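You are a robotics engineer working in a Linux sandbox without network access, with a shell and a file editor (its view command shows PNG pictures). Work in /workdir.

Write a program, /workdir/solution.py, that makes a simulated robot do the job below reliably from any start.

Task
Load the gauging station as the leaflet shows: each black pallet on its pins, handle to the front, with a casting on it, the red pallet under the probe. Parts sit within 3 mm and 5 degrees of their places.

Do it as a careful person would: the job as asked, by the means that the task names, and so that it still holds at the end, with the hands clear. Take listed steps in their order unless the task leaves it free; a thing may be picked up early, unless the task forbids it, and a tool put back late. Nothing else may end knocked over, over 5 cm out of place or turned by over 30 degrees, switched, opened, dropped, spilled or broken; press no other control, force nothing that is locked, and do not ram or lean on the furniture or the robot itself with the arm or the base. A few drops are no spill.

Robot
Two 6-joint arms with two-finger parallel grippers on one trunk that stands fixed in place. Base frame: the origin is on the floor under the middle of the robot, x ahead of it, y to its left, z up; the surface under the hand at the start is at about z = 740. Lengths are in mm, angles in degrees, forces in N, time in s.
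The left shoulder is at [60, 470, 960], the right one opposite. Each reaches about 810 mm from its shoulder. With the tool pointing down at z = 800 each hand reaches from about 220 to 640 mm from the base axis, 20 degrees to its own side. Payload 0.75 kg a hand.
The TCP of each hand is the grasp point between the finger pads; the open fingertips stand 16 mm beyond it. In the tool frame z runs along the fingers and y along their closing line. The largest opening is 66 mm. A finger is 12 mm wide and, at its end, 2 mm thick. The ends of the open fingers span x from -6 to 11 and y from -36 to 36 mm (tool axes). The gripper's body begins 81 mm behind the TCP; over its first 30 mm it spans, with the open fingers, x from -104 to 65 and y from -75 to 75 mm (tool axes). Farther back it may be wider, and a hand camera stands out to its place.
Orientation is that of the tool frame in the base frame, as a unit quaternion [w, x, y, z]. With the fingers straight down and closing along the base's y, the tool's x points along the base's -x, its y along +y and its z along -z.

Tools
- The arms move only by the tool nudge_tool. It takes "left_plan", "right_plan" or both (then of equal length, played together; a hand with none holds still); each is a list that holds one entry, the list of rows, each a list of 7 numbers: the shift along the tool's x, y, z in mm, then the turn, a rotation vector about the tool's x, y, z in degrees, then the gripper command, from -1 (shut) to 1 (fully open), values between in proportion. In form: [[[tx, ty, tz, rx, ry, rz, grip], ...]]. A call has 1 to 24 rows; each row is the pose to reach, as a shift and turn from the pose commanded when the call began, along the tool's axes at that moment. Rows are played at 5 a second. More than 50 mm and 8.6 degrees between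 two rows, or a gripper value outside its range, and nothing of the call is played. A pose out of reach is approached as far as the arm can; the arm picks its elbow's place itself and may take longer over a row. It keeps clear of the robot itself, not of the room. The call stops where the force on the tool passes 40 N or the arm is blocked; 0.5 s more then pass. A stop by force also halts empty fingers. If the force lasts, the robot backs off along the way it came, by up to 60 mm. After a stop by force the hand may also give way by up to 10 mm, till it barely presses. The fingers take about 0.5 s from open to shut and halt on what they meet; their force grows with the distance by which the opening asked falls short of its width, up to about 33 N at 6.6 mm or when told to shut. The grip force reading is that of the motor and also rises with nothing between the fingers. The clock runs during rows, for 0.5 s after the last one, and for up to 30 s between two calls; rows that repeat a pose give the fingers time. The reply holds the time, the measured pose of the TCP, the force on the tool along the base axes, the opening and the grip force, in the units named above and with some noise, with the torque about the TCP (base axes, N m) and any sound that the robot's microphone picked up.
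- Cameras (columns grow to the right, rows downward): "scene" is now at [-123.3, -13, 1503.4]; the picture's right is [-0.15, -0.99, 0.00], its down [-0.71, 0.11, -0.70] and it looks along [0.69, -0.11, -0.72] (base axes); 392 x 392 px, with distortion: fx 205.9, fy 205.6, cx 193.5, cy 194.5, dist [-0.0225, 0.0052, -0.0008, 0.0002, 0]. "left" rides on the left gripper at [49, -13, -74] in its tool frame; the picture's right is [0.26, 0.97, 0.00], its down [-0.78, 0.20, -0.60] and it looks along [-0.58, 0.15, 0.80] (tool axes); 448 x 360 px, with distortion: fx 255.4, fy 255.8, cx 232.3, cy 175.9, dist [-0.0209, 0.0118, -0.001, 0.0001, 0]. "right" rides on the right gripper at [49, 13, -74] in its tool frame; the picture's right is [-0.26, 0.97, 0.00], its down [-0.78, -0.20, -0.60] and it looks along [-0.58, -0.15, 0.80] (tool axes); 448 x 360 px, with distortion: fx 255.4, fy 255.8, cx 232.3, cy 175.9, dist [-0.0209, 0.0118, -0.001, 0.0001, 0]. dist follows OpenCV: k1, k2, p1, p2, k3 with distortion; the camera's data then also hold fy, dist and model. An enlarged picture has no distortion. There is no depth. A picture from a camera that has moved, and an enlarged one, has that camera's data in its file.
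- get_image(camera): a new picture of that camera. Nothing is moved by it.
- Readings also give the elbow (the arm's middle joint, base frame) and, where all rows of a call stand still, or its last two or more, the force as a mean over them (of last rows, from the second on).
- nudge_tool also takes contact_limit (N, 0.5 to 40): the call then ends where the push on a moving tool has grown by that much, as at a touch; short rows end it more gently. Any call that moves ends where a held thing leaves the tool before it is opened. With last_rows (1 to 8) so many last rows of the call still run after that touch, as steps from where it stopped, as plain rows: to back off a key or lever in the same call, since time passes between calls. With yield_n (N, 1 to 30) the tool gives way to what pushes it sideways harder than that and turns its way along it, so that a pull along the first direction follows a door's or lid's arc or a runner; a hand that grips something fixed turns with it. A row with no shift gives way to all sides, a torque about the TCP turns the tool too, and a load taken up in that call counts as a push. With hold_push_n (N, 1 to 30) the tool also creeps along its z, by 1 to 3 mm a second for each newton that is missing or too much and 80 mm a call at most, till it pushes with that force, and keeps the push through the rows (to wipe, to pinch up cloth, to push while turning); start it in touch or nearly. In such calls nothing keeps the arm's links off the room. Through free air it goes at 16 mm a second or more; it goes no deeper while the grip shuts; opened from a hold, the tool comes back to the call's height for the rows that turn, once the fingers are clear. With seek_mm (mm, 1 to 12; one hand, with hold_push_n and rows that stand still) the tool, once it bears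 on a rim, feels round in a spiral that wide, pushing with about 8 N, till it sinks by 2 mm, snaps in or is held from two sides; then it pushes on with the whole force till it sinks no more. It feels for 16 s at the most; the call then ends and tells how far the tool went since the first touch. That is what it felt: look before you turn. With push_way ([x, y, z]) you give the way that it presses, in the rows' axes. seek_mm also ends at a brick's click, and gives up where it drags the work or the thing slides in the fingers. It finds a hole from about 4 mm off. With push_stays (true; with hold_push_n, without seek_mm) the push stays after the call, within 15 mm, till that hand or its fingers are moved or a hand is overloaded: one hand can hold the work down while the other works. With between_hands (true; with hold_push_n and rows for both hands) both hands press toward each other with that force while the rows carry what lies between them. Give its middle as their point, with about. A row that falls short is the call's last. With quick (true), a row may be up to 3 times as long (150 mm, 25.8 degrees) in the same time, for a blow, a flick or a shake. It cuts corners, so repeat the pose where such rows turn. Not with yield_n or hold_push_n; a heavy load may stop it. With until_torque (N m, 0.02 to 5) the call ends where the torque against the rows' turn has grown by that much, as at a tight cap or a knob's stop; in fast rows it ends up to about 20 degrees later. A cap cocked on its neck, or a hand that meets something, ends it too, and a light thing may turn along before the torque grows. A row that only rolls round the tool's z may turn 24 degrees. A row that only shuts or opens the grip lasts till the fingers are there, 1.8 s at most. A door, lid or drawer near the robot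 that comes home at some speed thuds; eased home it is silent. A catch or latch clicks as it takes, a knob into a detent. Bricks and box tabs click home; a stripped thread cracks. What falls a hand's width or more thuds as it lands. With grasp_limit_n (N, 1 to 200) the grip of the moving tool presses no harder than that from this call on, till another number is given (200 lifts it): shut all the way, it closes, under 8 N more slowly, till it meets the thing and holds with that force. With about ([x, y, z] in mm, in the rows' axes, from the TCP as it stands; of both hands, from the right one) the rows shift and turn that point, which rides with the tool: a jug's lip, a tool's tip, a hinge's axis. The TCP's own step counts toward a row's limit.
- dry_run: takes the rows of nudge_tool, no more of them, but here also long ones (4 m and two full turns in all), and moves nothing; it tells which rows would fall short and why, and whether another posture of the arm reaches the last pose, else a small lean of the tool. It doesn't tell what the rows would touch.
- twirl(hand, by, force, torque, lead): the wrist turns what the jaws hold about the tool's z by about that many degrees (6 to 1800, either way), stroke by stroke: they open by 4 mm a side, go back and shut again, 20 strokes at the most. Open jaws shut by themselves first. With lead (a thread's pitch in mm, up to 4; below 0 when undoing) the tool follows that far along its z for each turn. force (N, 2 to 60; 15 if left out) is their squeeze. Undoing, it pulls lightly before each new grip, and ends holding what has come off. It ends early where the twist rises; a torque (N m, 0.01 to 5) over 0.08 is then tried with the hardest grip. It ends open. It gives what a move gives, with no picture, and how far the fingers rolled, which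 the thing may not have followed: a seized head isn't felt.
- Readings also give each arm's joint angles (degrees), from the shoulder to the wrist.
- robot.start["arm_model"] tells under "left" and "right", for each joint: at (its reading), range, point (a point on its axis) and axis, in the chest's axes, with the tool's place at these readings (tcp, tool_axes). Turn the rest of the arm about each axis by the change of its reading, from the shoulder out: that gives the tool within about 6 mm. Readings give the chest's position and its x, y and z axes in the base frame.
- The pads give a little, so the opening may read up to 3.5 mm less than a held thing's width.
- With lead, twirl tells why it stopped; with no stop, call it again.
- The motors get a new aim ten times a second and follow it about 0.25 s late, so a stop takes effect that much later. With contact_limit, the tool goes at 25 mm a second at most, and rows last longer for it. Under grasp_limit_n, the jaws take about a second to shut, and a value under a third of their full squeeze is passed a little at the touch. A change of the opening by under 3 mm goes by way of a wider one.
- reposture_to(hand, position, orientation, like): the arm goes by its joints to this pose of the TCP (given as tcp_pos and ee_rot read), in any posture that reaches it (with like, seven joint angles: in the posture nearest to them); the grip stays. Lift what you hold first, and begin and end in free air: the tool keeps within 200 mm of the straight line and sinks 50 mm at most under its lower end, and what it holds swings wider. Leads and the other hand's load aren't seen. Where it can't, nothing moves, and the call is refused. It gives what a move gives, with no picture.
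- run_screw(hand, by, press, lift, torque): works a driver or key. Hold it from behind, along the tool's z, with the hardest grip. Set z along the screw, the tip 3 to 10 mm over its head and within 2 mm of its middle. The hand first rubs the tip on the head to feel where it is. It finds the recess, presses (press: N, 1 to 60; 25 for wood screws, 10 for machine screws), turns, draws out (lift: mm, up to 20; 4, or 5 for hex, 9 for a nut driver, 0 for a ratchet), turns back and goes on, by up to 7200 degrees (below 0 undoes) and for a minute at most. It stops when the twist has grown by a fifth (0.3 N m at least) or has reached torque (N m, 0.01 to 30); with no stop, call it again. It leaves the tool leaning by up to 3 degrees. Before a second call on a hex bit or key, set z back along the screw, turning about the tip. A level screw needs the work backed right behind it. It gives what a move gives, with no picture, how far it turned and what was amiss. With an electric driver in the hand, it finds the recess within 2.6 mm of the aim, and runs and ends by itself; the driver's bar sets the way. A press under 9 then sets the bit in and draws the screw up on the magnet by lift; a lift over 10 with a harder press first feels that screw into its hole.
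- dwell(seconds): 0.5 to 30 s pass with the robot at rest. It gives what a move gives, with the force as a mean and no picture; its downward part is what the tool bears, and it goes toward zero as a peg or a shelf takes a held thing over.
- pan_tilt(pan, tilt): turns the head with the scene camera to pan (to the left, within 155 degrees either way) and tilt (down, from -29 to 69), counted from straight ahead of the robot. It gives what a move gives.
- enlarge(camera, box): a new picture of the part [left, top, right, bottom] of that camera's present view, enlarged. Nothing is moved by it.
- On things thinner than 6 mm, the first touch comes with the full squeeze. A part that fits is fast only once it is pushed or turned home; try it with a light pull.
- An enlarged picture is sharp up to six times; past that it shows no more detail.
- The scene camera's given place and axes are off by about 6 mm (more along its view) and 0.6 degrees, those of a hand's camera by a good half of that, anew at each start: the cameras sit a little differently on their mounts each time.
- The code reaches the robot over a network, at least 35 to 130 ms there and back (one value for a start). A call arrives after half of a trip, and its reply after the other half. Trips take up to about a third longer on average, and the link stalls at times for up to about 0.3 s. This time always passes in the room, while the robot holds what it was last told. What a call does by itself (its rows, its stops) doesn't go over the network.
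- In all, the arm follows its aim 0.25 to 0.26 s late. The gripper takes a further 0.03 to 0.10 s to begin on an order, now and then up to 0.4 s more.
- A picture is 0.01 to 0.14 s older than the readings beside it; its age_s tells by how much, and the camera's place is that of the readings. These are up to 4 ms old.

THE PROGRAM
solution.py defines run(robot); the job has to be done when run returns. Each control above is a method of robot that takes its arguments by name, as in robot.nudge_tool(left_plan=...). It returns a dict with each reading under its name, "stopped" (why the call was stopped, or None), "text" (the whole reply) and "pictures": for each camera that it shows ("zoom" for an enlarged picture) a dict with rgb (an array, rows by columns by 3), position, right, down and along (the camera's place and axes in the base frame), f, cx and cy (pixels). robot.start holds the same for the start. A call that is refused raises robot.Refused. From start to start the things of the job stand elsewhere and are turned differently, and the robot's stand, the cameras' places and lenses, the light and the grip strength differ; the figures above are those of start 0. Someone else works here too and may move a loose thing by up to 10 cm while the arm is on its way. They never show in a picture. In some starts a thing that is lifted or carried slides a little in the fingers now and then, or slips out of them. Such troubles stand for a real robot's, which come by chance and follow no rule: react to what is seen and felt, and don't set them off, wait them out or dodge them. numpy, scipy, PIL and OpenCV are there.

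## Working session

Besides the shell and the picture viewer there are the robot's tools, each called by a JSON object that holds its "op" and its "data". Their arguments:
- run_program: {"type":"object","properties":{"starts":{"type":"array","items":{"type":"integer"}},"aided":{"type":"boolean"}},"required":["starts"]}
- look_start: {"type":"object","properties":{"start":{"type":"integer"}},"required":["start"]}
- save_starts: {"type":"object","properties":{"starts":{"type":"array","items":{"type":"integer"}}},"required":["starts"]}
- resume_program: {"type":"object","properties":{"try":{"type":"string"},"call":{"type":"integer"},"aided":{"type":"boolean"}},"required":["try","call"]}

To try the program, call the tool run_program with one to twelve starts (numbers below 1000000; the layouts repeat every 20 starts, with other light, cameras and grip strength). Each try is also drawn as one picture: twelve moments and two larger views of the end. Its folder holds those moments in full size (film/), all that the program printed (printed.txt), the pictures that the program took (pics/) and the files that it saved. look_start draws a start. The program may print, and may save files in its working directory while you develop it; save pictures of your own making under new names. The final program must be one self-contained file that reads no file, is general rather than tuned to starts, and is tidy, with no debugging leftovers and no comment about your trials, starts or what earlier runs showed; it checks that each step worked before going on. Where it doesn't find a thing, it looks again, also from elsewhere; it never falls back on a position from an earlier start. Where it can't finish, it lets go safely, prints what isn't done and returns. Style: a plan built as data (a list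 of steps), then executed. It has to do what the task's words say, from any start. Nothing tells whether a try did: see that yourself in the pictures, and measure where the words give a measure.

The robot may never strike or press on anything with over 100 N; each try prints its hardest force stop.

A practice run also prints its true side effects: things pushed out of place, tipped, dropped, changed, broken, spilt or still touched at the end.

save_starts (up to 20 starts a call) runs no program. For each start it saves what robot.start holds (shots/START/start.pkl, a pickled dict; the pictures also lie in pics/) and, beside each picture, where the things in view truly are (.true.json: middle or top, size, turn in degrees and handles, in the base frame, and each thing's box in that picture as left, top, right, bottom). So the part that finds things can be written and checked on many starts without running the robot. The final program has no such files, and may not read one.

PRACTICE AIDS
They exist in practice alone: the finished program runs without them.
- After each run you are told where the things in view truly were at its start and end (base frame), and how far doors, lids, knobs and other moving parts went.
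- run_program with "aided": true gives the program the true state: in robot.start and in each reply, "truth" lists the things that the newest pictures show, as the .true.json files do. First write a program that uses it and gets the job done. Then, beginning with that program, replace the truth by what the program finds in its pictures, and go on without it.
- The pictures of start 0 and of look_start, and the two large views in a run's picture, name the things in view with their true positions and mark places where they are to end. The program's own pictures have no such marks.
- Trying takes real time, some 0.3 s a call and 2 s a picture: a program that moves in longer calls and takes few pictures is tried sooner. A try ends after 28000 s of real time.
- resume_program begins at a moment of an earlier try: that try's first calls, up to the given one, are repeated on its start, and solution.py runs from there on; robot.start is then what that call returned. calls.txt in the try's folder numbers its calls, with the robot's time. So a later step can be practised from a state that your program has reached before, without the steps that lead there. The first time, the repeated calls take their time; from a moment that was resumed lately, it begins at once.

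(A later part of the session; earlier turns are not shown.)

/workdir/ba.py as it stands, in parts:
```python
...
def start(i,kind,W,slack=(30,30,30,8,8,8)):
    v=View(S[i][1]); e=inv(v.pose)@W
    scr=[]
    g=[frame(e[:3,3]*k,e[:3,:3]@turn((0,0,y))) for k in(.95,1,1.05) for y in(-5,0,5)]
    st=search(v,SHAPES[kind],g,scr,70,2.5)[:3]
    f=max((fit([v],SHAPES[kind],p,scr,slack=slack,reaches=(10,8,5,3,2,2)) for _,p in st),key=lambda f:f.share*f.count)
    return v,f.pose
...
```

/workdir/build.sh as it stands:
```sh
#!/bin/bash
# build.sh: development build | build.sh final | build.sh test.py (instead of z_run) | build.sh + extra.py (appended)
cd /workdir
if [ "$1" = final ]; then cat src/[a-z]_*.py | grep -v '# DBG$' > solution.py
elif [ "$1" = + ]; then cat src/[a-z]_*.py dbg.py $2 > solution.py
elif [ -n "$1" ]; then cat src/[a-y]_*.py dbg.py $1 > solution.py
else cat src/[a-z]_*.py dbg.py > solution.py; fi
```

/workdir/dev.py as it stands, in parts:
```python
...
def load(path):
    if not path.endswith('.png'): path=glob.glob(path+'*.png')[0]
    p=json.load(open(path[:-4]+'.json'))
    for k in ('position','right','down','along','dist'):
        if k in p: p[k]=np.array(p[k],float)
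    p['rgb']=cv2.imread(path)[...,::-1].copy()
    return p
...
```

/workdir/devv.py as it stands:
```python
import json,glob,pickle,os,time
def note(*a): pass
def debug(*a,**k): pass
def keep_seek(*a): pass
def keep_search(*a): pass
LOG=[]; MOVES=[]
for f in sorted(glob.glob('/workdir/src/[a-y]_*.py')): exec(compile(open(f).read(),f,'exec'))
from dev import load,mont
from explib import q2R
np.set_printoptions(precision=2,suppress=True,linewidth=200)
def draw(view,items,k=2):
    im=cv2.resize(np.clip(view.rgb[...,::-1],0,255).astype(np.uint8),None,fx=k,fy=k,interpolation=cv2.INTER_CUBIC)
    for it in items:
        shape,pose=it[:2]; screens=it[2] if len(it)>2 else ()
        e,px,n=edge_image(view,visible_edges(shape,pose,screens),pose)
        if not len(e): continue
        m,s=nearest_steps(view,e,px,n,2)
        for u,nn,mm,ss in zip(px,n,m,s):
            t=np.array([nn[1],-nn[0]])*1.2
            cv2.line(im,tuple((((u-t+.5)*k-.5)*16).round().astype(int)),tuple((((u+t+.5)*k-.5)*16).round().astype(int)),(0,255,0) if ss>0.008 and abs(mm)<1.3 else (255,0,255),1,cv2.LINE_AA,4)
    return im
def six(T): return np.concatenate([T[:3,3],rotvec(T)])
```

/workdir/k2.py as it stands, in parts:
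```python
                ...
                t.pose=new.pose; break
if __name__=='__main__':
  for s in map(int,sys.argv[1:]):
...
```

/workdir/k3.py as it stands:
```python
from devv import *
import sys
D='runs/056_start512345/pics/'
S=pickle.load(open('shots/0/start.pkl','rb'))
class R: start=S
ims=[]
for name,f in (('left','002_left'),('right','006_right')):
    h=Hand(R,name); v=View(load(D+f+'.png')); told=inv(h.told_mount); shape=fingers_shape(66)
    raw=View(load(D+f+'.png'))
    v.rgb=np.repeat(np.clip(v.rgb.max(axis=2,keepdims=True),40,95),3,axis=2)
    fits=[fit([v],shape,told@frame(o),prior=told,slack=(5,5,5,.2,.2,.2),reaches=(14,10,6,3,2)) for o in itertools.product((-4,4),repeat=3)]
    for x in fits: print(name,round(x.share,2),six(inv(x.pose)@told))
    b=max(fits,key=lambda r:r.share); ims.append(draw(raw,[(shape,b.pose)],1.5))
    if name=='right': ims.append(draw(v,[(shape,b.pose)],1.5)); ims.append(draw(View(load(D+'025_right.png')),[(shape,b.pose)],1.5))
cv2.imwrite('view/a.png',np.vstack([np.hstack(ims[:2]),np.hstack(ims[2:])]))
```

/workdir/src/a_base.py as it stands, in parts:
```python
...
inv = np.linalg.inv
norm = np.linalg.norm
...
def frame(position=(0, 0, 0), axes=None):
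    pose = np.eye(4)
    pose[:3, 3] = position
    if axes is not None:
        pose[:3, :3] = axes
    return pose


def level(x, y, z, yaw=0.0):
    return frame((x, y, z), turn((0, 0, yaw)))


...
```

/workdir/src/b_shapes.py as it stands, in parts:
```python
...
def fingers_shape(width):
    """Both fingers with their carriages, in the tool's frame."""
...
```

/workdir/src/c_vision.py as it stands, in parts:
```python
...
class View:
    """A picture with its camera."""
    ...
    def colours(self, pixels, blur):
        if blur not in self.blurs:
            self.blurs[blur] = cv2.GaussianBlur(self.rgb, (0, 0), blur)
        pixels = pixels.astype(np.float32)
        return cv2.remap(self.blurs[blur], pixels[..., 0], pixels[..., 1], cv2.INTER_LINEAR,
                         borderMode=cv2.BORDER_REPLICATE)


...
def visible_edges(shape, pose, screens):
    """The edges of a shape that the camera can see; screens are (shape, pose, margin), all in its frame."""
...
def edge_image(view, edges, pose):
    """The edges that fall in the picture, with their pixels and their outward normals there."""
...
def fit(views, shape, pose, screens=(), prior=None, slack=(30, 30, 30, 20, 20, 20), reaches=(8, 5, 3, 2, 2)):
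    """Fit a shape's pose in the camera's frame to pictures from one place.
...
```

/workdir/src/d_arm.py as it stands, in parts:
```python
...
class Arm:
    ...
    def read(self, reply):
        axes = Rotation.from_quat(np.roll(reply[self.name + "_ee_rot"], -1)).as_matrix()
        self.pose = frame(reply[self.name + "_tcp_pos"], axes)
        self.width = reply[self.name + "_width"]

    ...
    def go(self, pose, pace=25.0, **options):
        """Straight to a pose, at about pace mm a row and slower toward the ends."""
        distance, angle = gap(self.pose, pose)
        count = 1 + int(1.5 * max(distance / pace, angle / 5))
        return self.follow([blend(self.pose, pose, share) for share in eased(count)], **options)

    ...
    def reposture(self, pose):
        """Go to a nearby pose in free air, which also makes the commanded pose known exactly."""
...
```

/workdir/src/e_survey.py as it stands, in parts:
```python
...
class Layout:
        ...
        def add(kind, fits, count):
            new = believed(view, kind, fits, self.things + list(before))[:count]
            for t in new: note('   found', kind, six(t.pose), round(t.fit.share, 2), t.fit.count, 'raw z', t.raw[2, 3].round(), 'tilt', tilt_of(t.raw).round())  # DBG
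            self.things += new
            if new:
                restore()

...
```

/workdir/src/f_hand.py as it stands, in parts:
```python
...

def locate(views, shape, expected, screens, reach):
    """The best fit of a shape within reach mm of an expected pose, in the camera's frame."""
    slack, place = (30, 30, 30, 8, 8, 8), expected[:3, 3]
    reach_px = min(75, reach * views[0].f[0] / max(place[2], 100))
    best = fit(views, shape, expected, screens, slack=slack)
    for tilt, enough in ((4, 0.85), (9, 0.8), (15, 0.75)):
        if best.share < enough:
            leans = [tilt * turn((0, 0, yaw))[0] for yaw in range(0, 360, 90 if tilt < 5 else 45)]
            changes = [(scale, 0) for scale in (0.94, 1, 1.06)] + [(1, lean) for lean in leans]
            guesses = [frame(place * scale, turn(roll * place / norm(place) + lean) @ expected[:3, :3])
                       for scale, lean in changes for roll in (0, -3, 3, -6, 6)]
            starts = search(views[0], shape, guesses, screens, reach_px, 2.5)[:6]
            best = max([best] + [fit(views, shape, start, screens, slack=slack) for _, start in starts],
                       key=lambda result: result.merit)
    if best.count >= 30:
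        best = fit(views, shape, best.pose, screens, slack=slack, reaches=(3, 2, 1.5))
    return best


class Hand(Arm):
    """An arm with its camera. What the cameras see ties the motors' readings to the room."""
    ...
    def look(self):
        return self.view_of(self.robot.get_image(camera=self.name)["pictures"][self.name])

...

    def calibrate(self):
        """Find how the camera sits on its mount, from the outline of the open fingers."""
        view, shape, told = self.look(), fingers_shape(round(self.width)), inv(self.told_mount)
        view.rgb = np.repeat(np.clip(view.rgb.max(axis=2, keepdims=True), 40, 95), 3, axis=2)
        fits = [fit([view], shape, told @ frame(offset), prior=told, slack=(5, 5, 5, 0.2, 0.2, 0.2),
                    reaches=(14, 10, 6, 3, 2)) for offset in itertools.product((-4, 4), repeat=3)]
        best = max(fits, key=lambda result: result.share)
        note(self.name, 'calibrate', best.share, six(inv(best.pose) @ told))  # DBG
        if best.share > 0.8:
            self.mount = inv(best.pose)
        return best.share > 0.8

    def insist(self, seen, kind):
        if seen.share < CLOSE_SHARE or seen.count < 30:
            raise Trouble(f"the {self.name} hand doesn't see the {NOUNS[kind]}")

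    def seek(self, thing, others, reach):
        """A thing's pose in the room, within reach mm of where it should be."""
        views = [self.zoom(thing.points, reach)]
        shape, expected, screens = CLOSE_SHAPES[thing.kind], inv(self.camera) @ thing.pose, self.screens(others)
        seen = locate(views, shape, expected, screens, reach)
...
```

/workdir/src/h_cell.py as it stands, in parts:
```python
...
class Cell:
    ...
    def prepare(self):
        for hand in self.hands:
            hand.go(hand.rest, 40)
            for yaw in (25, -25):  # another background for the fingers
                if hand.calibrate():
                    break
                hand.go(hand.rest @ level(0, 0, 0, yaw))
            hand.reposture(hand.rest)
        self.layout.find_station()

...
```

View /workdir/view/a.png

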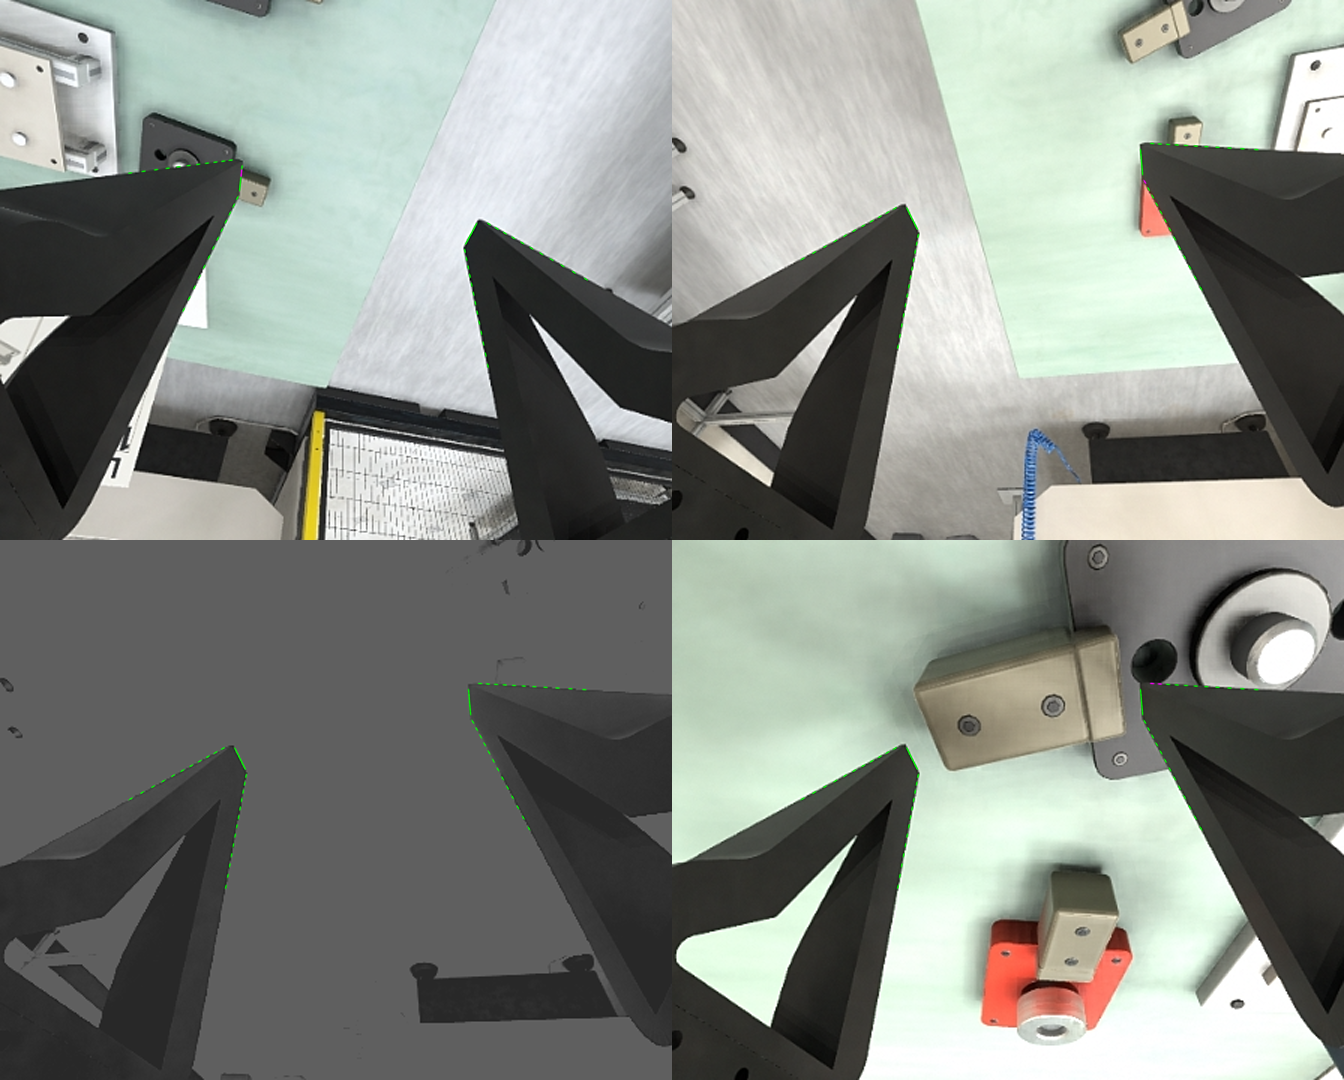

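{"op": "save_starts", "data": {"starts": [512345]}}

```text
shots/512345: start.pkl, pics/000_scene.true.json, pics/000_right.true.json, pics/000_left.true.json
```

```bash
cd /workdir && sed -i "s#shots/0/start.pkl#shots/512345/start.pkl#" k3.py && python3 k3.py; python3 - <<'E'
exec(open('/workdir/devv.py').read())
for s in (0,5,512345):
    S=pickle.load(open(f'shots/{s}/start.pkl','rb'))
    class R: start=S
    for n in ('left','right'):
        h=Hand(R,n); print(s,n,six(h.told_mount),h.lens.f,h.lens.centre)
E
```

```text
left 0.92 [ 0.88  0.44  0.93 -0.27 -0.05  0.65]
left 0.9 [ 0.87  0.44  0.93 -0.27 -0.04  0.65]
left 0.97 [ 2.81 -2.27 -5.09  0.09 -0.02 -0.1 ]
left 0.97 [ 2.82 -2.28 -5.12  0.1  -0.02 -0.1 ]
left 0.5 [-3.16  3.92  8.78 -0.01  0.01  0.01]
left 0.27 [-5.25  3.76 -1.64  0.03 -0.01 -0.02]
left 0.97 [ 2.82 -2.28 -5.13  0.1  -0.02 -0.1 ]
left 0.97 [ 2.81 -2.27 -5.09  0.09 -0.02 -0.09]
right 0.52 [ 0.69 -1.12 -2.09  0.02 -0.04 -0.02]
right 0.52 [ 0.18 -1.04 -5.36  0.05 -0.03 -0.04]
right 0.52 [ 0.55 -1.1  -2.85  0.01 -0.03  0.01]
right 0.69 [-0.29 -0.92 -7.85 -0.05 -0.03  0.07]
right 0.58 [-4.86  0.99  2.47  0.03 -0.02 -0.03]
right 0.58 [-4.85  0.99  2.47  0.03 -0.02 -0.03]
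right 0.87 [-2.63 -3.71 -1.01  0.21 -0.04 -0.55]
right 0.87 [-2.63 -3.71 -1.02  0.21 -0.04 -0.55]
0 left [ 47.69 -13.52 -73.59 -31.31 -24.08  72.38] [255.4 255.8] [232.3 175.9]
0 right [ 48.52  12.85 -74.4  -25.83 -33.41 100.72] [255.4 255.8] [232.3 175.9]
5 left [ 47.76 -12.61 -73.48 -31.23 -23.98  72.42] [255.4 255.8] [232.3 175.9]
5 right [ 48.5   12.95 -74.65 -25.72 -33.36 100.75] [255.4 255.8] [232.3 175.9]
512345 left [ 47.76 -13.81 -73.59 -31.14 -24.    72.41] [255.4 255.8] [232.3 175.9]
512345 right [ 48.89  12.86 -73.74 -25.69 -33.45 100.72] [255.4 255.8] [232.3 175.9]
```

```bash
cd /workdir && ls -d runs/0[45]*/ | wc -l; cat > k4.py <<'E'
from devv import *
import sys,os
S=pickle.load(open('shots/0/start.pkl','rb'))
class R: start=S
H={n:Hand(R,n) for n in ('left','right')}; shape=fingers_shape(66)
def cases():
    seen=set()
    for d in sorted(glob.glob('runs/0[45]*_start*/pics'),reverse=True):
        s=d.split('start')[1].split('/')[0]
        if s in seen or not os.path.exists(d+'/002_left.png') or not os.path.exists(d+'/006_right.png'): continue
        seen.add(s)
        yield s,'left',d+'/002_left.png',d+'/000_left.png'
        yield s,'right',d+'/006_right.png',d+'/000_right.png'
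def prep(p,lo=40,hi=95):
    v=View(load(p)); v.rgb=np.repeat(np.clip(v.rgb.max(axis=2,keepdims=True),lo,hi),3,axis=2); return v
def run(v,told,seeds,reaches=(14,10,6,3,2)):
    return [fit([v],shape,told@frame(o),prior=told,slack=(5,5,5,.2,.2,.2),reaches=reaches) for o in seeds]
if __name__=='__main__':
    out={}
    for s,n,p,p0 in cases():
        told=inv(H[n].told_mount); v=prep(p)
        F=run(v,told,list(itertools.product((-8,-4,0,4,8),repeat=3))); b=max(F,key=lambda r:r.share)
        b2=fit([v],shape,b.pose,prior=told,slack=(5,5,5,.2,.2,.2),reaches=(3,2,2,2))
        good=[norm(f.pose[:3,3]-b2.pose[:3,3])<1 for f in F]; wrong=max([f.share for f,g in zip(F,good) if norm(f.pose[:3,3]-b2.pose[:3,3])>2.5],default=0)
        raw=View(load(p)); e,px,nn=edge_image(raw,visible_edges(shape,b2.pose,()),b2.pose); inn=raw.colours((px-3*nn)[None],.8)[0].max(axis=1); o=raw.colours((px+3*nn)[None],.8)[0].max(axis=1)
        print(s,n,round(b2.share,2),six(inv(b2.pose)@told)[:3],'basin',round(np.mean(good),2),'best wrong',round(wrong,2),'in',np.percentile(inn,[10,50,100]).round(),'out',np.percentile(o,[0,10,50]).round(),flush=True)
        out[s,n]=b2.pose
    pickle.dump(out,open('calib_ref.pkl','wb'))
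E
timeout 570 python3 k4.py > k4.txt; wc -l k4.txt; awk '{for(i=1;i<=NF;i++) if($i=="wrong") print $(i+1), $0}' k4.txt | sort -rn | head -24 | cut -d' ' -f2-; echo; sort -k3 -n k4.txt | head -8
```

```text
100
120 k4.txt
512345 left 0.97 [ 3.08 -2.71 -4.95] basin 0.35 best wrong 0.92 in [40. 55. 70.] out [ 53.  77. 212.]
413 left 1.0 [ 2.98 -1.26 -1.77] basin 0.48 best wrong 0.92 in [34. 49. 67.] out [184. 188. 199.]
315 left 0.98 [ 2.72 -1.08 -6.41] basin 0.53 best wrong 0.92 in [35. 50. 63.] out [ 58.  80. 198.]
510 left 0.98 [-0.81  0.01  2.4 ] basin 0.53 best wrong 0.9 in [39. 55. 71.] out [ 66. 137. 224.]
712 left 1.0 [ 1.58  0.87 -6.41] basin 0.72 best wrong 0.89 in [31. 45. 53.] out [ 62.  97. 173.]
708 left 0.97 [-0.46 -0.53 -1.82] basin 0.79 best wrong 0.89 in [31. 44. 53.] out [ 12. 147. 187.]
513 left 1.0 [ 5.77  0.15 -2.31] basin 0.61 best wrong 0.89 in [35. 46. 58.] out [177. 187. 193.]
315 right 1.0 [-4.19 -3.15 -2.02] basin 0.36 best wrong 0.89 in [52. 56. 68.] out [106. 186. 209.]
717 left 0.98 [-2.38 -3.22  5.23] basin 0.74 best wrong 0.87 in [29. 40. 53.] out [ 50. 149. 176.]
716 right 1.0 [ 5.94  3.84 -3.61] basin 0.6 best wrong 0.87 in [41. 45. 53.] out [107. 168. 181.]
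715 left 0.92 [ 1.99 -0.35  0.07] basin 0.6 best wrong 0.87 in [31. 43. 54.] out [ 55.  79. 180.]
714 right 0.98 [-3.39 -3.27  2.53] basin 0.64 best wrong 0.87 in [45. 50. 65.] out [ 58. 180. 195.]
708 right 1.0 [-0.64 -0.49 -6.59] basin 0.57 best wrong 0.87 in [48. 52. 60.] out [162. 176. 191.]
706 left 1.0 [-2.62  1.33  0.37] basin 0.66 best wrong 0.87 in [36. 48. 61.] out [ 50.  82. 201.]
705 right 0.97 [-4.46 -0.24  2.3 ] basin 0.77 best wrong 0.87 in [40. 49. 59.] out [ 95. 156. 189.]
701 left 1.0 [-4.13  1.53  0.02] basin 0.69 best wrong 0.87 in [33. 51. 59.] out [ 98. 173. 193.]
512345 right 1.0 [ 0.18 -0.97 -7.6 ] basin 0.15 best wrong 0.87 in [56. 68. 76.] out [ 92. 201. 230.]
510 right 1.0 [-0.78  1.19  2.58] basin 0.58 best wrong 0.87 in [52. 58. 67.] out [130. 179. 203.]
408 right 1.0 [ 4.28  1.56 -2.49] basin 0.73 best wrong 0.87 in [43. 46. 52.] out [128. 174. 187.]
40211 right 1.0 [-4.88 -4.13  3.94] basin 0.59 best wrong 0.87 in [45. 50. 76.] out [ 66. 176. 191.]
40211 left 1.0 [-2.68 -4.    5.42] basin 0.64 best wrong 0.87 in [36. 48. 63.] out [124. 172. 208.]
314 right 1.0 [ 1.68  2.82 -7.07] basin 0.75 best wrong 0.87 in [42. 47. 56.] out [ 76. 148. 185.]
305 left 0.97 [ 1.31 -3.42 -0.74] basin 0.56 best wrong 0.87 in [28. 40. 58.] out [ 49.  62. 176.]
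303 right 1.0 [0.26 4.58 1.85] basin 0.84 best wrong 0.87 in [36. 42. 49.] out [129. 155. 167.]

706 right 0.92 [ 0.79  1.83 -3.4 ] basin 0.94 best wrong 0.5 in [40. 43. 48.] out [ 39. 136. 169.]
715 left 0.92 [ 1.99 -0.35  0.07] basin 0.6 best wrong 0.87 in [31. 43. 54.] out [ 55.  79. 180.]
512 left 0.94 [-2.98 -0.83  0.69] basin 0.58 best wrong 0.76 in [40. 57. 70.] out [ 83.  95. 213.]
419 left 0.95 [-6.49  3.84  3.95] basin 0.56 best wrong 0.74 in [35. 52. 67.] out [ 59. 136. 184.]
710 left 0.95 [ 2.03  3.15 -0.42] basin 0.63 best wrong 0.74 in [34. 48. 57.] out [ 73. 107. 195.]
305 left 0.97 [ 1.31 -3.42 -0.74] basin 0.56 best wrong 0.87 in [28. 40. 58.] out [ 49.  62. 176.]
308 right 0.97 [-5.47 -3.19  0.97] basin 0.66 best wrong 0.53 in [44. 49. 64.] out [ 52. 185. 196.]
314 left 0.97 [ 8.79 -1.99 -2.66] basin 0.39 best wrong 0.79 in [30. 37. 53.] out [ 23.  68. 175.]
```

```bash
cd /workdir && cat > k5.py <<'E'
from k4 import *
ref=pickle.load(open('calib_ref.pkl','rb'))
lo,hi=map(float,sys.argv[1:3])
def sil(ps):
    V=[View(load(p)) for p in ps]; b=[v.rgb.max(axis=2,keepdims=True) for v in V]
    m=np.max([x/np.percentile(x,80) for x in b],axis=0)
    V[0].rgb=np.repeat(200*np.clip(m,lo,hi),3,axis=2).astype(np.float32); return V[0]
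rows=[]
for s,n,p,p0 in cases():
    told=inv(H[n].told_mount); v=sil([p,p0])
    F=run(v,told,list(itertools.product((-6,0,6),repeat=3))); b=max(F,key=lambda r:r.share)
    b2=fit([v],shape,b.pose,prior=told,slack=(5,5,5,.2,.2,.2),reaches=(3,2,2))
    good=[norm(f.pose[:3,3]-b2.pose[:3,3])<1 for f in F]; wrong=max([f.share for f in F if norm(f.pose[:3,3]-b2.pose[:3,3])>2.5],default=0)
    rows.append([b2.share,np.mean(good),wrong,*(six(inv(b2.pose)@told)-six(inv(ref[s,n])@told))[:3]])
    if b2.share<.95 or np.mean(good)<.4 or wrong>.8 or norm(rows[-1][3:])>1.2: print(s,n,np.array(rows[-1]))
rows=np.array(rows); print(lo,hi,'min',rows.min(0),'mean',rows.mean(0),'max',rows.max(0),'sd',rows.std(0))
E
export OMP_NUM_THREADS=1 OPENBLAS_NUM_THREADS=1
(python3 k5.py 0.36 0.62 > a.txt & python3 k5.py 0.3 0.6 > b.txt; wait); cat a.txt b.txt
```

```text
0.36 0.62 min [ 0.97  0.59  0.    0.01 -0.07 -1.06] mean [ 1.    0.93  0.18  0.09  0.   -0.47] max [ 1.    1.    0.71  0.24  0.09 -0.08] sd [0.   0.09 0.18 0.05 0.03 0.21]
0.3 0.6 min [ 0.98  0.59  0.   -0.01 -0.05 -0.78] mean [ 1.    0.93  0.18  0.06  0.   -0.3 ] max [1.   1.   0.69 0.19 0.07 0.03] sd [0.   0.08 0.17 0.04 0.02 0.18]
```

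```bash
cd /workdir && python3 - <<'E'
p='src/f_hand.py'; s=open(p).read()
a=s.index('    def calibrate(self):'); b=s.index('    def insist(')
s=s[:a]+'''    def calibrate(self):
        """Find how the camera sits on its mount, from the outline of the open fingers.

        They are what stays dark as the hand moves over other backgrounds."""
        told, slack, light = inv(self.told_mount), (5, 5, 5, 0.2, 0.2, 0.2), lightness(self.lens)
        for yaw in (0, 25, -25):
            self.go(self.rest @ level(0, 0, 0, yaw), 40)
            view, shape = self.look(), fingers_shape(round(self.width))
            light = np.maximum(light, lightness(view))
            view.rgb = np.dstack([200 * np.clip(light, 0.3, 0.6)] * 3).astype(np.float32)
            fits = [fit([view], shape, told @ frame(offset), prior=told, slack=slack, reaches=(14, 10, 6, 3, 2, 2, 2))
                    for offset in itertools.product((-6, 0, 6), repeat=3)]
            best = max(fits, key=lambda result: result.share)
            note(self.name, 'calibrate', best.share, six(inv(best.pose) @ told))  # DBG
            if best.share > 0.75:
                self.mount = inv(best.pose)
            if best.share > 0.93:
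                break

'''+s[b:]
s=s.replace('''def locate(views, shape''','''def lightness(view):
    """How light each pixel is, against the light parts of the picture."""
    light = view.rgb.max(axis=2)
    return light / np.percentile(light, 80)


def locate(views, shape''')
open(p,'w').write(s)
p='src/h_cell.py'; s=open(p).read()
old='''            hand.go(hand.rest, 40)
            for yaw in (25, -25):  # another background for the fingers
                if hand.calibrate():
                    break
                hand.go(hand.rest @ level(0, 0, 0, yaw))
            hand.reposture(hand.rest)
'''
assert old in s
s=s.replace(old,'''            hand.calibrate()
            hand.reposture(hand.rest)
''')
open(p,'w').write(s)
E
cat > k6.py <<'E'
# the program's own calibrate on stored pictures
from devv import *
import sys
def note(*a): print('  ',*a)
S=pickle.load(open('shots/512345/start.pkl','rb'))
class R: start=S
for n,f in (('left','002_left'),('right','006_right')):
    h=Hand(R,n); h.go=lambda *a:None; h.look=lambda:View(load('runs/056_start512345/pics/'+f+'.png')); h.calibrate(); print(n,six(h.mount@inv(h.told_mount)))
E
python3 k6.py
grep -h "corr" runs/05[1-4]*/dbg.txt | sed -E 's/.*twist \[//; s/\]//' | awk '{print sqrt($1*$1+$2*$2+$3*$3)}' | sort -n | awk '{a[NR]=$1} END{print NR, a[int(NR/2)], a[int(NR*.9)], a[int(NR*.99)], a[NR]}'; ./build.sh
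```

```text
left [ 2.87 -2.26 -5.28  0.08 -0.01 -0.06]
right [-0.25 -0.79 -8.48 -0.14 -0.04  0.25]
1476 3.12893 5.57978 8.26871 10.2387
```

```bash
cd /workdir && ls && cat build.sh && wc -l src/*.py solution.py
```

```text
a.txt
a_tmp.py
b.txt
ba.py
bridge.pkl
build.sh
calib_ref.pkl
close.pkl
close2.pkl
dbg.py
dev.py
devv.py
explib.py
fallen.pkl
g1.py
g10.py
g11.py
g12.py
g13.py
g14.py
g15.py
g16.py
g17.py
g18.py
g19.py
g2.py
g3.py
g4.py
g5.py
g6.py
g7.py
g8.py
g9.py
g_plan_old.py
geo1.py
geo2.pkl
geo2.py
h1.py
h2.py
h3.py
h4.py
h5.py
h6.py
h7.py
i1.py
i2.py
i3.py
i4.py
i5.py
i6.py
inject.py
j1.py
j2.py
j3.py
j4.py
j5.py
j6.py
j7.py
j8.pkl
j8.py
j9.py
k1.py
k2.py
k3.py
k4.py
k4.txt
k5.py
k6.py
ka.txt
kb.txt
kin0.py
mont.py
par.sh
pics
runs
seeks.py
shots
solution.py
src
src_bak10
src_bak11
src_bak12
src_bak13
src_bak5
src_bak6
src_bak7
src_bak8
src_bak9
start0
summ.sh
survey
t1.py
t10.py
t11.py
t2.py
t3.py
t30.py
t31.py
t32.py
t33.py
t34.py
t35.py
t36.py
t37.py
t38.py
t4.py
t5.py
t6.py
t7.py
t8.py
t9.py
view
vis.py
#!/bin/bash
# build.sh: development build | build.sh final | build.sh test.py (instead of z_run) | build.sh + extra.py (appended)
cd /workdir
if [ "$1" = final ]; then cat src/[a-z]_*.py | grep -v '# DBG$' > solution.py
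elif [ "$1" = + ]; then cat src/[a-z]_*.py dbg.py $2 > solution.py
elif [ -n "$1" ]; then cat src/[a-y]_*.py dbg.py $1 > solution.py
else cat src/[a-z]_*.py dbg.py > solution.py; fi
    87 src/a_base.py
   275 src/b_shapes.py
   201 src/c_vision.py
   155 src/d_arm.py
   282 src/e_survey.py
   174 src/f_hand.py
   306 src/g_plan.py
   382 src/h_cell.py
    37 src/z_run.py
  1951 solution.py
  3850 total
```

```bash
cd /workdir && cat src/a_base.py src/d_arm.py src/z_run.py
```

```text
"""Loads the gauging station as its leaflet shows; the steps are in PLAN, at the end of the file.

The head's camera finds the things by their outlines. A hand takes a part as its own camera sees it, and lowers it onto
its seat while the other hand's camera watches. A part that can't go there in one grip is set down and gripped anew.
The table is surveyed after every move, so that a part which was moved or has slipped out is found and taken again.
"""
import contextlib
import copy
import functools
import itertools
from dataclasses import dataclass

import cv2
import numpy as np
from scipy.spatial import ConvexHull
from scipy.spatial.transform import Rotation


class Trouble(Exception):
    """A move didn't work out; blame is a hand and its place, where another choice of them may help."""

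    def __init__(self, text, *blame):
        super().__init__(text)
        self.blame = blame


class Stuck(Exception):
    """The job can't go on."""


# ---------------------------------------------------------------- poses (4 x 4, mm and degrees)

inv = np.linalg.inv
norm = np.linalg.norm


def turn(vector):
    """The rotation matrix of a rotation vector."""
    return cv2.Rodrigues(np.radians(np.asarray(vector, float)))[0]


def rotvec(matrix):
    return np.degrees(Rotation.from_matrix(matrix[:3, :3]).as_rotvec())


def frame(position=(0, 0, 0), axes=None):
    pose = np.eye(4)
    pose[:3, 3] = position
    if axes is not None:
        pose[:3, :3] = axes
    return pose


def level(x, y, z, yaw=0.0):
    return frame((x, y, z), turn((0, 0, yaw)))


def shifted(pose, x=0.0, y=0.0, z=0.0):
    return frame((x, y, z)) @ pose


def apply(pose, points):
    return np.asarray(points, float) @ pose[:3, :3].T + pose[:3, 3]


def yaw_of(pose):
    return np.degrees(np.arctan2(pose[1, 0] - pose[0, 1], pose[0, 0] + pose[1, 1]))


def tilt_of(pose):
    return np.degrees(np.arccos(np.clip(pose[2, 2], -1, 1)))


def blend(first, second, share):
    axes = turn(share * rotvec(second[:3, :3] @ first[:3, :3].T)) @ first[:3, :3]
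    return frame(first[:3, 3] + share * (second[:3, 3] - first[:3, 3]), axes)


def eased(count):
    """Shares of a way that begin and end slowly."""
    return (1 - np.cos(np.pi * np.arange(1, count + 1) / count)) / 2


def gap(first, second):
    """The distance and the angle between two poses."""
    return norm(first[:3, 3] - second[:3, 3]), norm(rotvec(first[:3, :3].T @ second[:3, :3]))


# ---------------------------------------------------------------- the arms

UPPER_ARM, FOREARM, WRIST_TO_TCP = np.array([59.55, 0, 300]), 300.0, 199.7
# Waist, shoulder, elbow and three wrist joints; clear of their ends and of the stretched elbow and wrist.
JOINT_RANGE = np.array([(-150, 150), (-95, 64), (32, 165), (-120, 120), (14, 120), (-167, 167)])
STRETCHED = 25.0  # an elbow that is bent less than this can't be steered finely
# Friction: how far each joint rests from its command after rising, and after falling.
JOINT_LAG = np.array([(-0.13, 0.25, -0.2, -0.15, -0.15, -0.1), (0.13, 2.9, 0.65, 0.1, 0.1, 0.15)])
# Under a black pallet's weight: degrees of sag, and of more friction, for each mm that a degree of the joint lifts it.
JOINT_SAG, LOAD_FRICTION = np.array([0, 0.077, 0.057, 0.27, 0.08, 1.3]), np.array([0, 0.03, 0.017, 0, 0, 0])
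LAG_DOUBT = np.kron([[1, 0.4], [0.4, 1]], np.diag([0.04, 0.4, 0.2, 0.1, 0.1, 0.1]) ** 2)
FULL_OPENING = 66.0


def tool(yaw, tilt=0.0):
    """Tool axes with the fingers down, leaning by tilt toward the heading yaw."""
    return turn((0, 0, yaw)) @ turn((0, -tilt, 0)) @ np.diag([-1.0, 1, -1])


def quaternion(pose):
    return np.roll(Rotation.from_matrix(pose[:3, :3]).as_quat(), 1).tolist()


class Arm:
    """An arm with its gripper. Its poses are those that its motors read."""

    def __init__(self, robot, name):
        self.robot, self.name = robot, name
        self.side = 1 if name == "left" else -1
        self.shoulder = np.array([60.0, 470.0 * self.side, 960.0])
        self.lag, self.doubt = JOINT_LAG.copy(), LAG_DOUBT.copy()
        self.opening = FULL_OPENING
        self.weight, self.weight_at = 0.0, np.zeros(3)  # what it carries, and where in the tool's frame
        self.read(robot.start)
        self.aim = self.pose

    def read(self, reply):
        axes = Rotation.from_quat(np.roll(reply[self.name + "_ee_rot"], -1)).as_matrix()
        self.pose = frame(reply[self.name + "_tcp_pos"], axes)
        self.width = reply[self.name + "_width"]

    def joints(self, pose):
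        """The joint angles that give a pose, or each of many; the elbow is stretched where it is too far."""
        x, y, z = np.moveaxis(pose[..., :3, 3] - WRIST_TO_TCP * pose[..., :3, 2] - self.shoulder, -1, 0)
        upper, offset = norm(UPPER_ARM), np.arctan2(UPPER_ARM[0], UPPER_ARM[2])
        bend = np.arccos(np.clip((x * x + y * y + z * z - upper ** 2 - FOREARM ** 2) / (2 * upper * FOREARM), -1, 1))
        lean = np.arctan2(np.hypot(x, y), z) - np.arctan2(FOREARM * np.sin(bend), upper + FOREARM * np.cos(bend))
        waist, pitch = np.arctan2(y, x), lean + bend
        xs, ys, zs = (np.moveaxis(pose[..., row, :3], -1, 0) for row in range(3))
        ahead, side = np.cos(waist) * xs + np.sin(waist) * ys, np.cos(waist) * ys - np.sin(waist) * xs
        down, along = np.cos(pitch) * ahead - np.sin(pitch) * zs, np.sin(pitch) * ahead + np.cos(pitch) * zs
        return np.degrees(np.stack([waist, lean - offset, bend + offset, np.arctan2(side[2], down[2]),
                                    np.arccos(np.clip(along[2], -1, 1)), np.arctan2(along[1], -along[0])], axis=-1))

    def links(self, joints):
        """The elbow's place, the wrist's place and the tool's pose at these joint angles."""
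        axes = turn((0, 0, joints[0])) @ turn((0, joints[1], 0))
        elbow = self.shoulder + axes @ UPPER_ARM
        axes = axes @ turn((0, joints[2], 0))
        wrist = elbow + FOREARM * axes[:, 2]
        axes = axes @ turn((0, 0, joints[3])) @ turn((0, joints[4], 0)) @ turn((0, 0, joints[5]))
        return elbow, wrist, frame(wrist + WRIST_TO_TCP * axes[:, 2], axes)

    def pose_at(self, joints):
        return self.links(joints)[2]

    def play(self, aims, **options):
        """Command these poses, a row each or more; false if the robot stopped on the way."""
        rows = []
        for last, aim in zip([self.aim] + aims, aims):
            distance, angle = gap(last, aim)
            count = 1 + int(max(distance / 46, angle / 7.6))
            rows += [blend(last, aim, (k + 1) / count) for k in range(count)]
        grip = float(np.clip(2 * self.opening / FULL_OPENING - 1, -1, 1))
        while rows:
            count = len(list(itertools.takewhile(lambda row: gap(self.aim, row)[1] < 120, rows[:24])))
            steps = [inv(self.aim) @ row for row in rows[:count]]
            plan = [[*step[:3, 3].tolist(), *rotvec(step).tolist(), grip] for step in steps]
            reply = self.robot.nudge_tool(**{self.name + "_plan": [plan]}, **options)
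            self.read(reply)
            if reply["stopped"] or "as far as the arm can" in reply["text"]:
                print(f"The {self.name} arm was stopped: {reply['stopped'] or 'out of reach'}")
                self.aim = self.pose
                return False
            self.aim, rows = rows[count - 1], rows[count:]
        return True

    def reach_share(self, joints):
        """The shoulder's lag grows with the reach."""
        reach = norm(self.pose_at(joints)[:2, 3] - self.shoulder[:2])
        return np.array([1, (reach + 80) / 680, 1, 1, 1, 1])

    def sag(self, joints, way):
        """What the carried weight adds to the lag of joints that move this way."""
        if not self.weight:
            return np.zeros(6)
        height, *others = (apply(self.pose_at(joints + step), self.weight_at)[2] for step in (0, *np.eye(6)))
        lifts = self.weight * (np.array(others) - height)
        return -JOINT_SAG * lifts - LOAD_FRICTION * np.abs(lifts) * way

    def follow(self, path, free=True, **options):
        """Lead the tool along a path, each joint commanded ahead by its lag.

        At the end the commands ease off, so that the joints don't creep. In free air the lag is learnt."""
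        start = at = self.joints(self.pose)
        way, aims = np.zeros(6), []
        for pose in path:
            step = self.joints(pose) - at
            step[np.abs(step) < 0.04] = 0
            at, way = at + step, np.where(step != 0, np.sign(step), way)
            lag = self.lag * self.reach_share(at)
            command = at - lag.mean(axis=0) + way * (lag[1] - lag[0]) / 2 - self.sag(at, way)
            aims.append(self.pose_at(command))
        done = self.play(aims + [aims[-1]] * 3 + [self.pose_at(at - lag.mean(axis=0) - self.sag(at, 0))], **options)
        self.doubt += LAG_DOUBT * min(1, 0.005 + np.abs(at - start).max() / 100)
        if done and free:
            self.learn(command + self.sag(at, way), way)
        return done

    def learn(self, command, way):
        """A Kalman step: where the joints have come to rest tells their lag."""
        joints = self.joints(self.pose)
        nudged = [inv(self.pose) @ self.pose_at(joints + step) for step in np.eye(6)]
        slack = inv(np.transpose([[*pose[:3, 3], *rotvec(pose)] for pose in nudged])) * 0.35
        picks = np.hstack([np.diag((way * side > 0) * self.reach_share(joints)) for side in (1, -1)])
        noise = slack @ slack.T + np.diag(np.where(way != 0, 0.04 ** 2, 100))
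        gain = self.doubt @ picks.T @ inv(picks @ self.doubt @ picks.T + noise)
        self.lag += (gain @ (joints - command - picks @ self.lag.ravel())).reshape(2, 6)
        self.doubt -= gain @ picks @ self.doubt

    def go(self, pose, pace=25.0, **options):
        """Straight to a pose, at about pace mm a row and slower toward the ends."""
        distance, angle = gap(self.pose, pose)
        count = 1 + int(1.5 * max(distance / pace, angle / 5))
        return self.follow([blend(self.pose, pose, share) for share in eased(count)], **options)

    def can_reach(self, pose):
        step = inv(self.aim) @ pose
        plan = [[*step[:3, 3].tolist(), *rotvec(step).tolist(), 1]]
        return "fall short" not in self.robot.dry_run(**{self.name + "_plan": [plan]})["text"]

    def grip(self, opening):
        self.opening = opening
        self.play([self.aim] * 8)

    def reposture(self, pose):
        """Go to a nearby pose in free air, which also makes the commanded pose known exactly."""
        joints = self.joints(pose) * [-self.side, 1, 1, -self.side, 1, -self.side]
        try:
            self.read(self.robot.reposture_to(hand=self.name, position=pose[:3, 3].tolist(),
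                                              orientation=quaternion(pose), like=np.insert(joints, 2, 0).tolist()))
            self.aim = pose
        except self.robot.Refused as refusal:
            print(f"The {self.name} arm stays as it is: {refusal}")


# ---------------------------------------------------------------- the plan

# As on the leaflet: the black pallets, then a casting on each, then the red pallet.
PLAN = [Step("black", 2), Step("black", 1), Step("black", 0),
        Step("casting", 2), Step("casting", 1), Step("casting", 0),
        Step("red", 3)]
MOST_MOVES = 40


def run(robot):
    cell = Cell(robot, PLAN)
    try:
        cell.prepare()
        cell.survey()
        for _ in range(MOST_MOVES):
            if not cell.steps_left():
                break
            step = cell.steps_left()[0]
            note('=====', step, round(time.time() - T0), 'call', robot.calls)  # DBG
            try:
                cell.advance(step)
            except (Trouble, robot.Refused) as trouble:
                print(f"For the {step}: {trouble}.")
                note('TROUBLE', trouble)  # DBG
                cell.recover(trouble)
            cell.survey()
    except (Stuck, robot.Refused) as reason:
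        print(f"Giving up: {reason}.")
        with contextlib.suppress(robot.Refused):
            cell.recover(reason)
    for step in cell.steps_left():
        print(f"Not done: {step}.")
    if not cell.steps_left():
        print("The station is loaded.")
    note(round(time.time() - T0), round(time.process_time()))  # DBG
```

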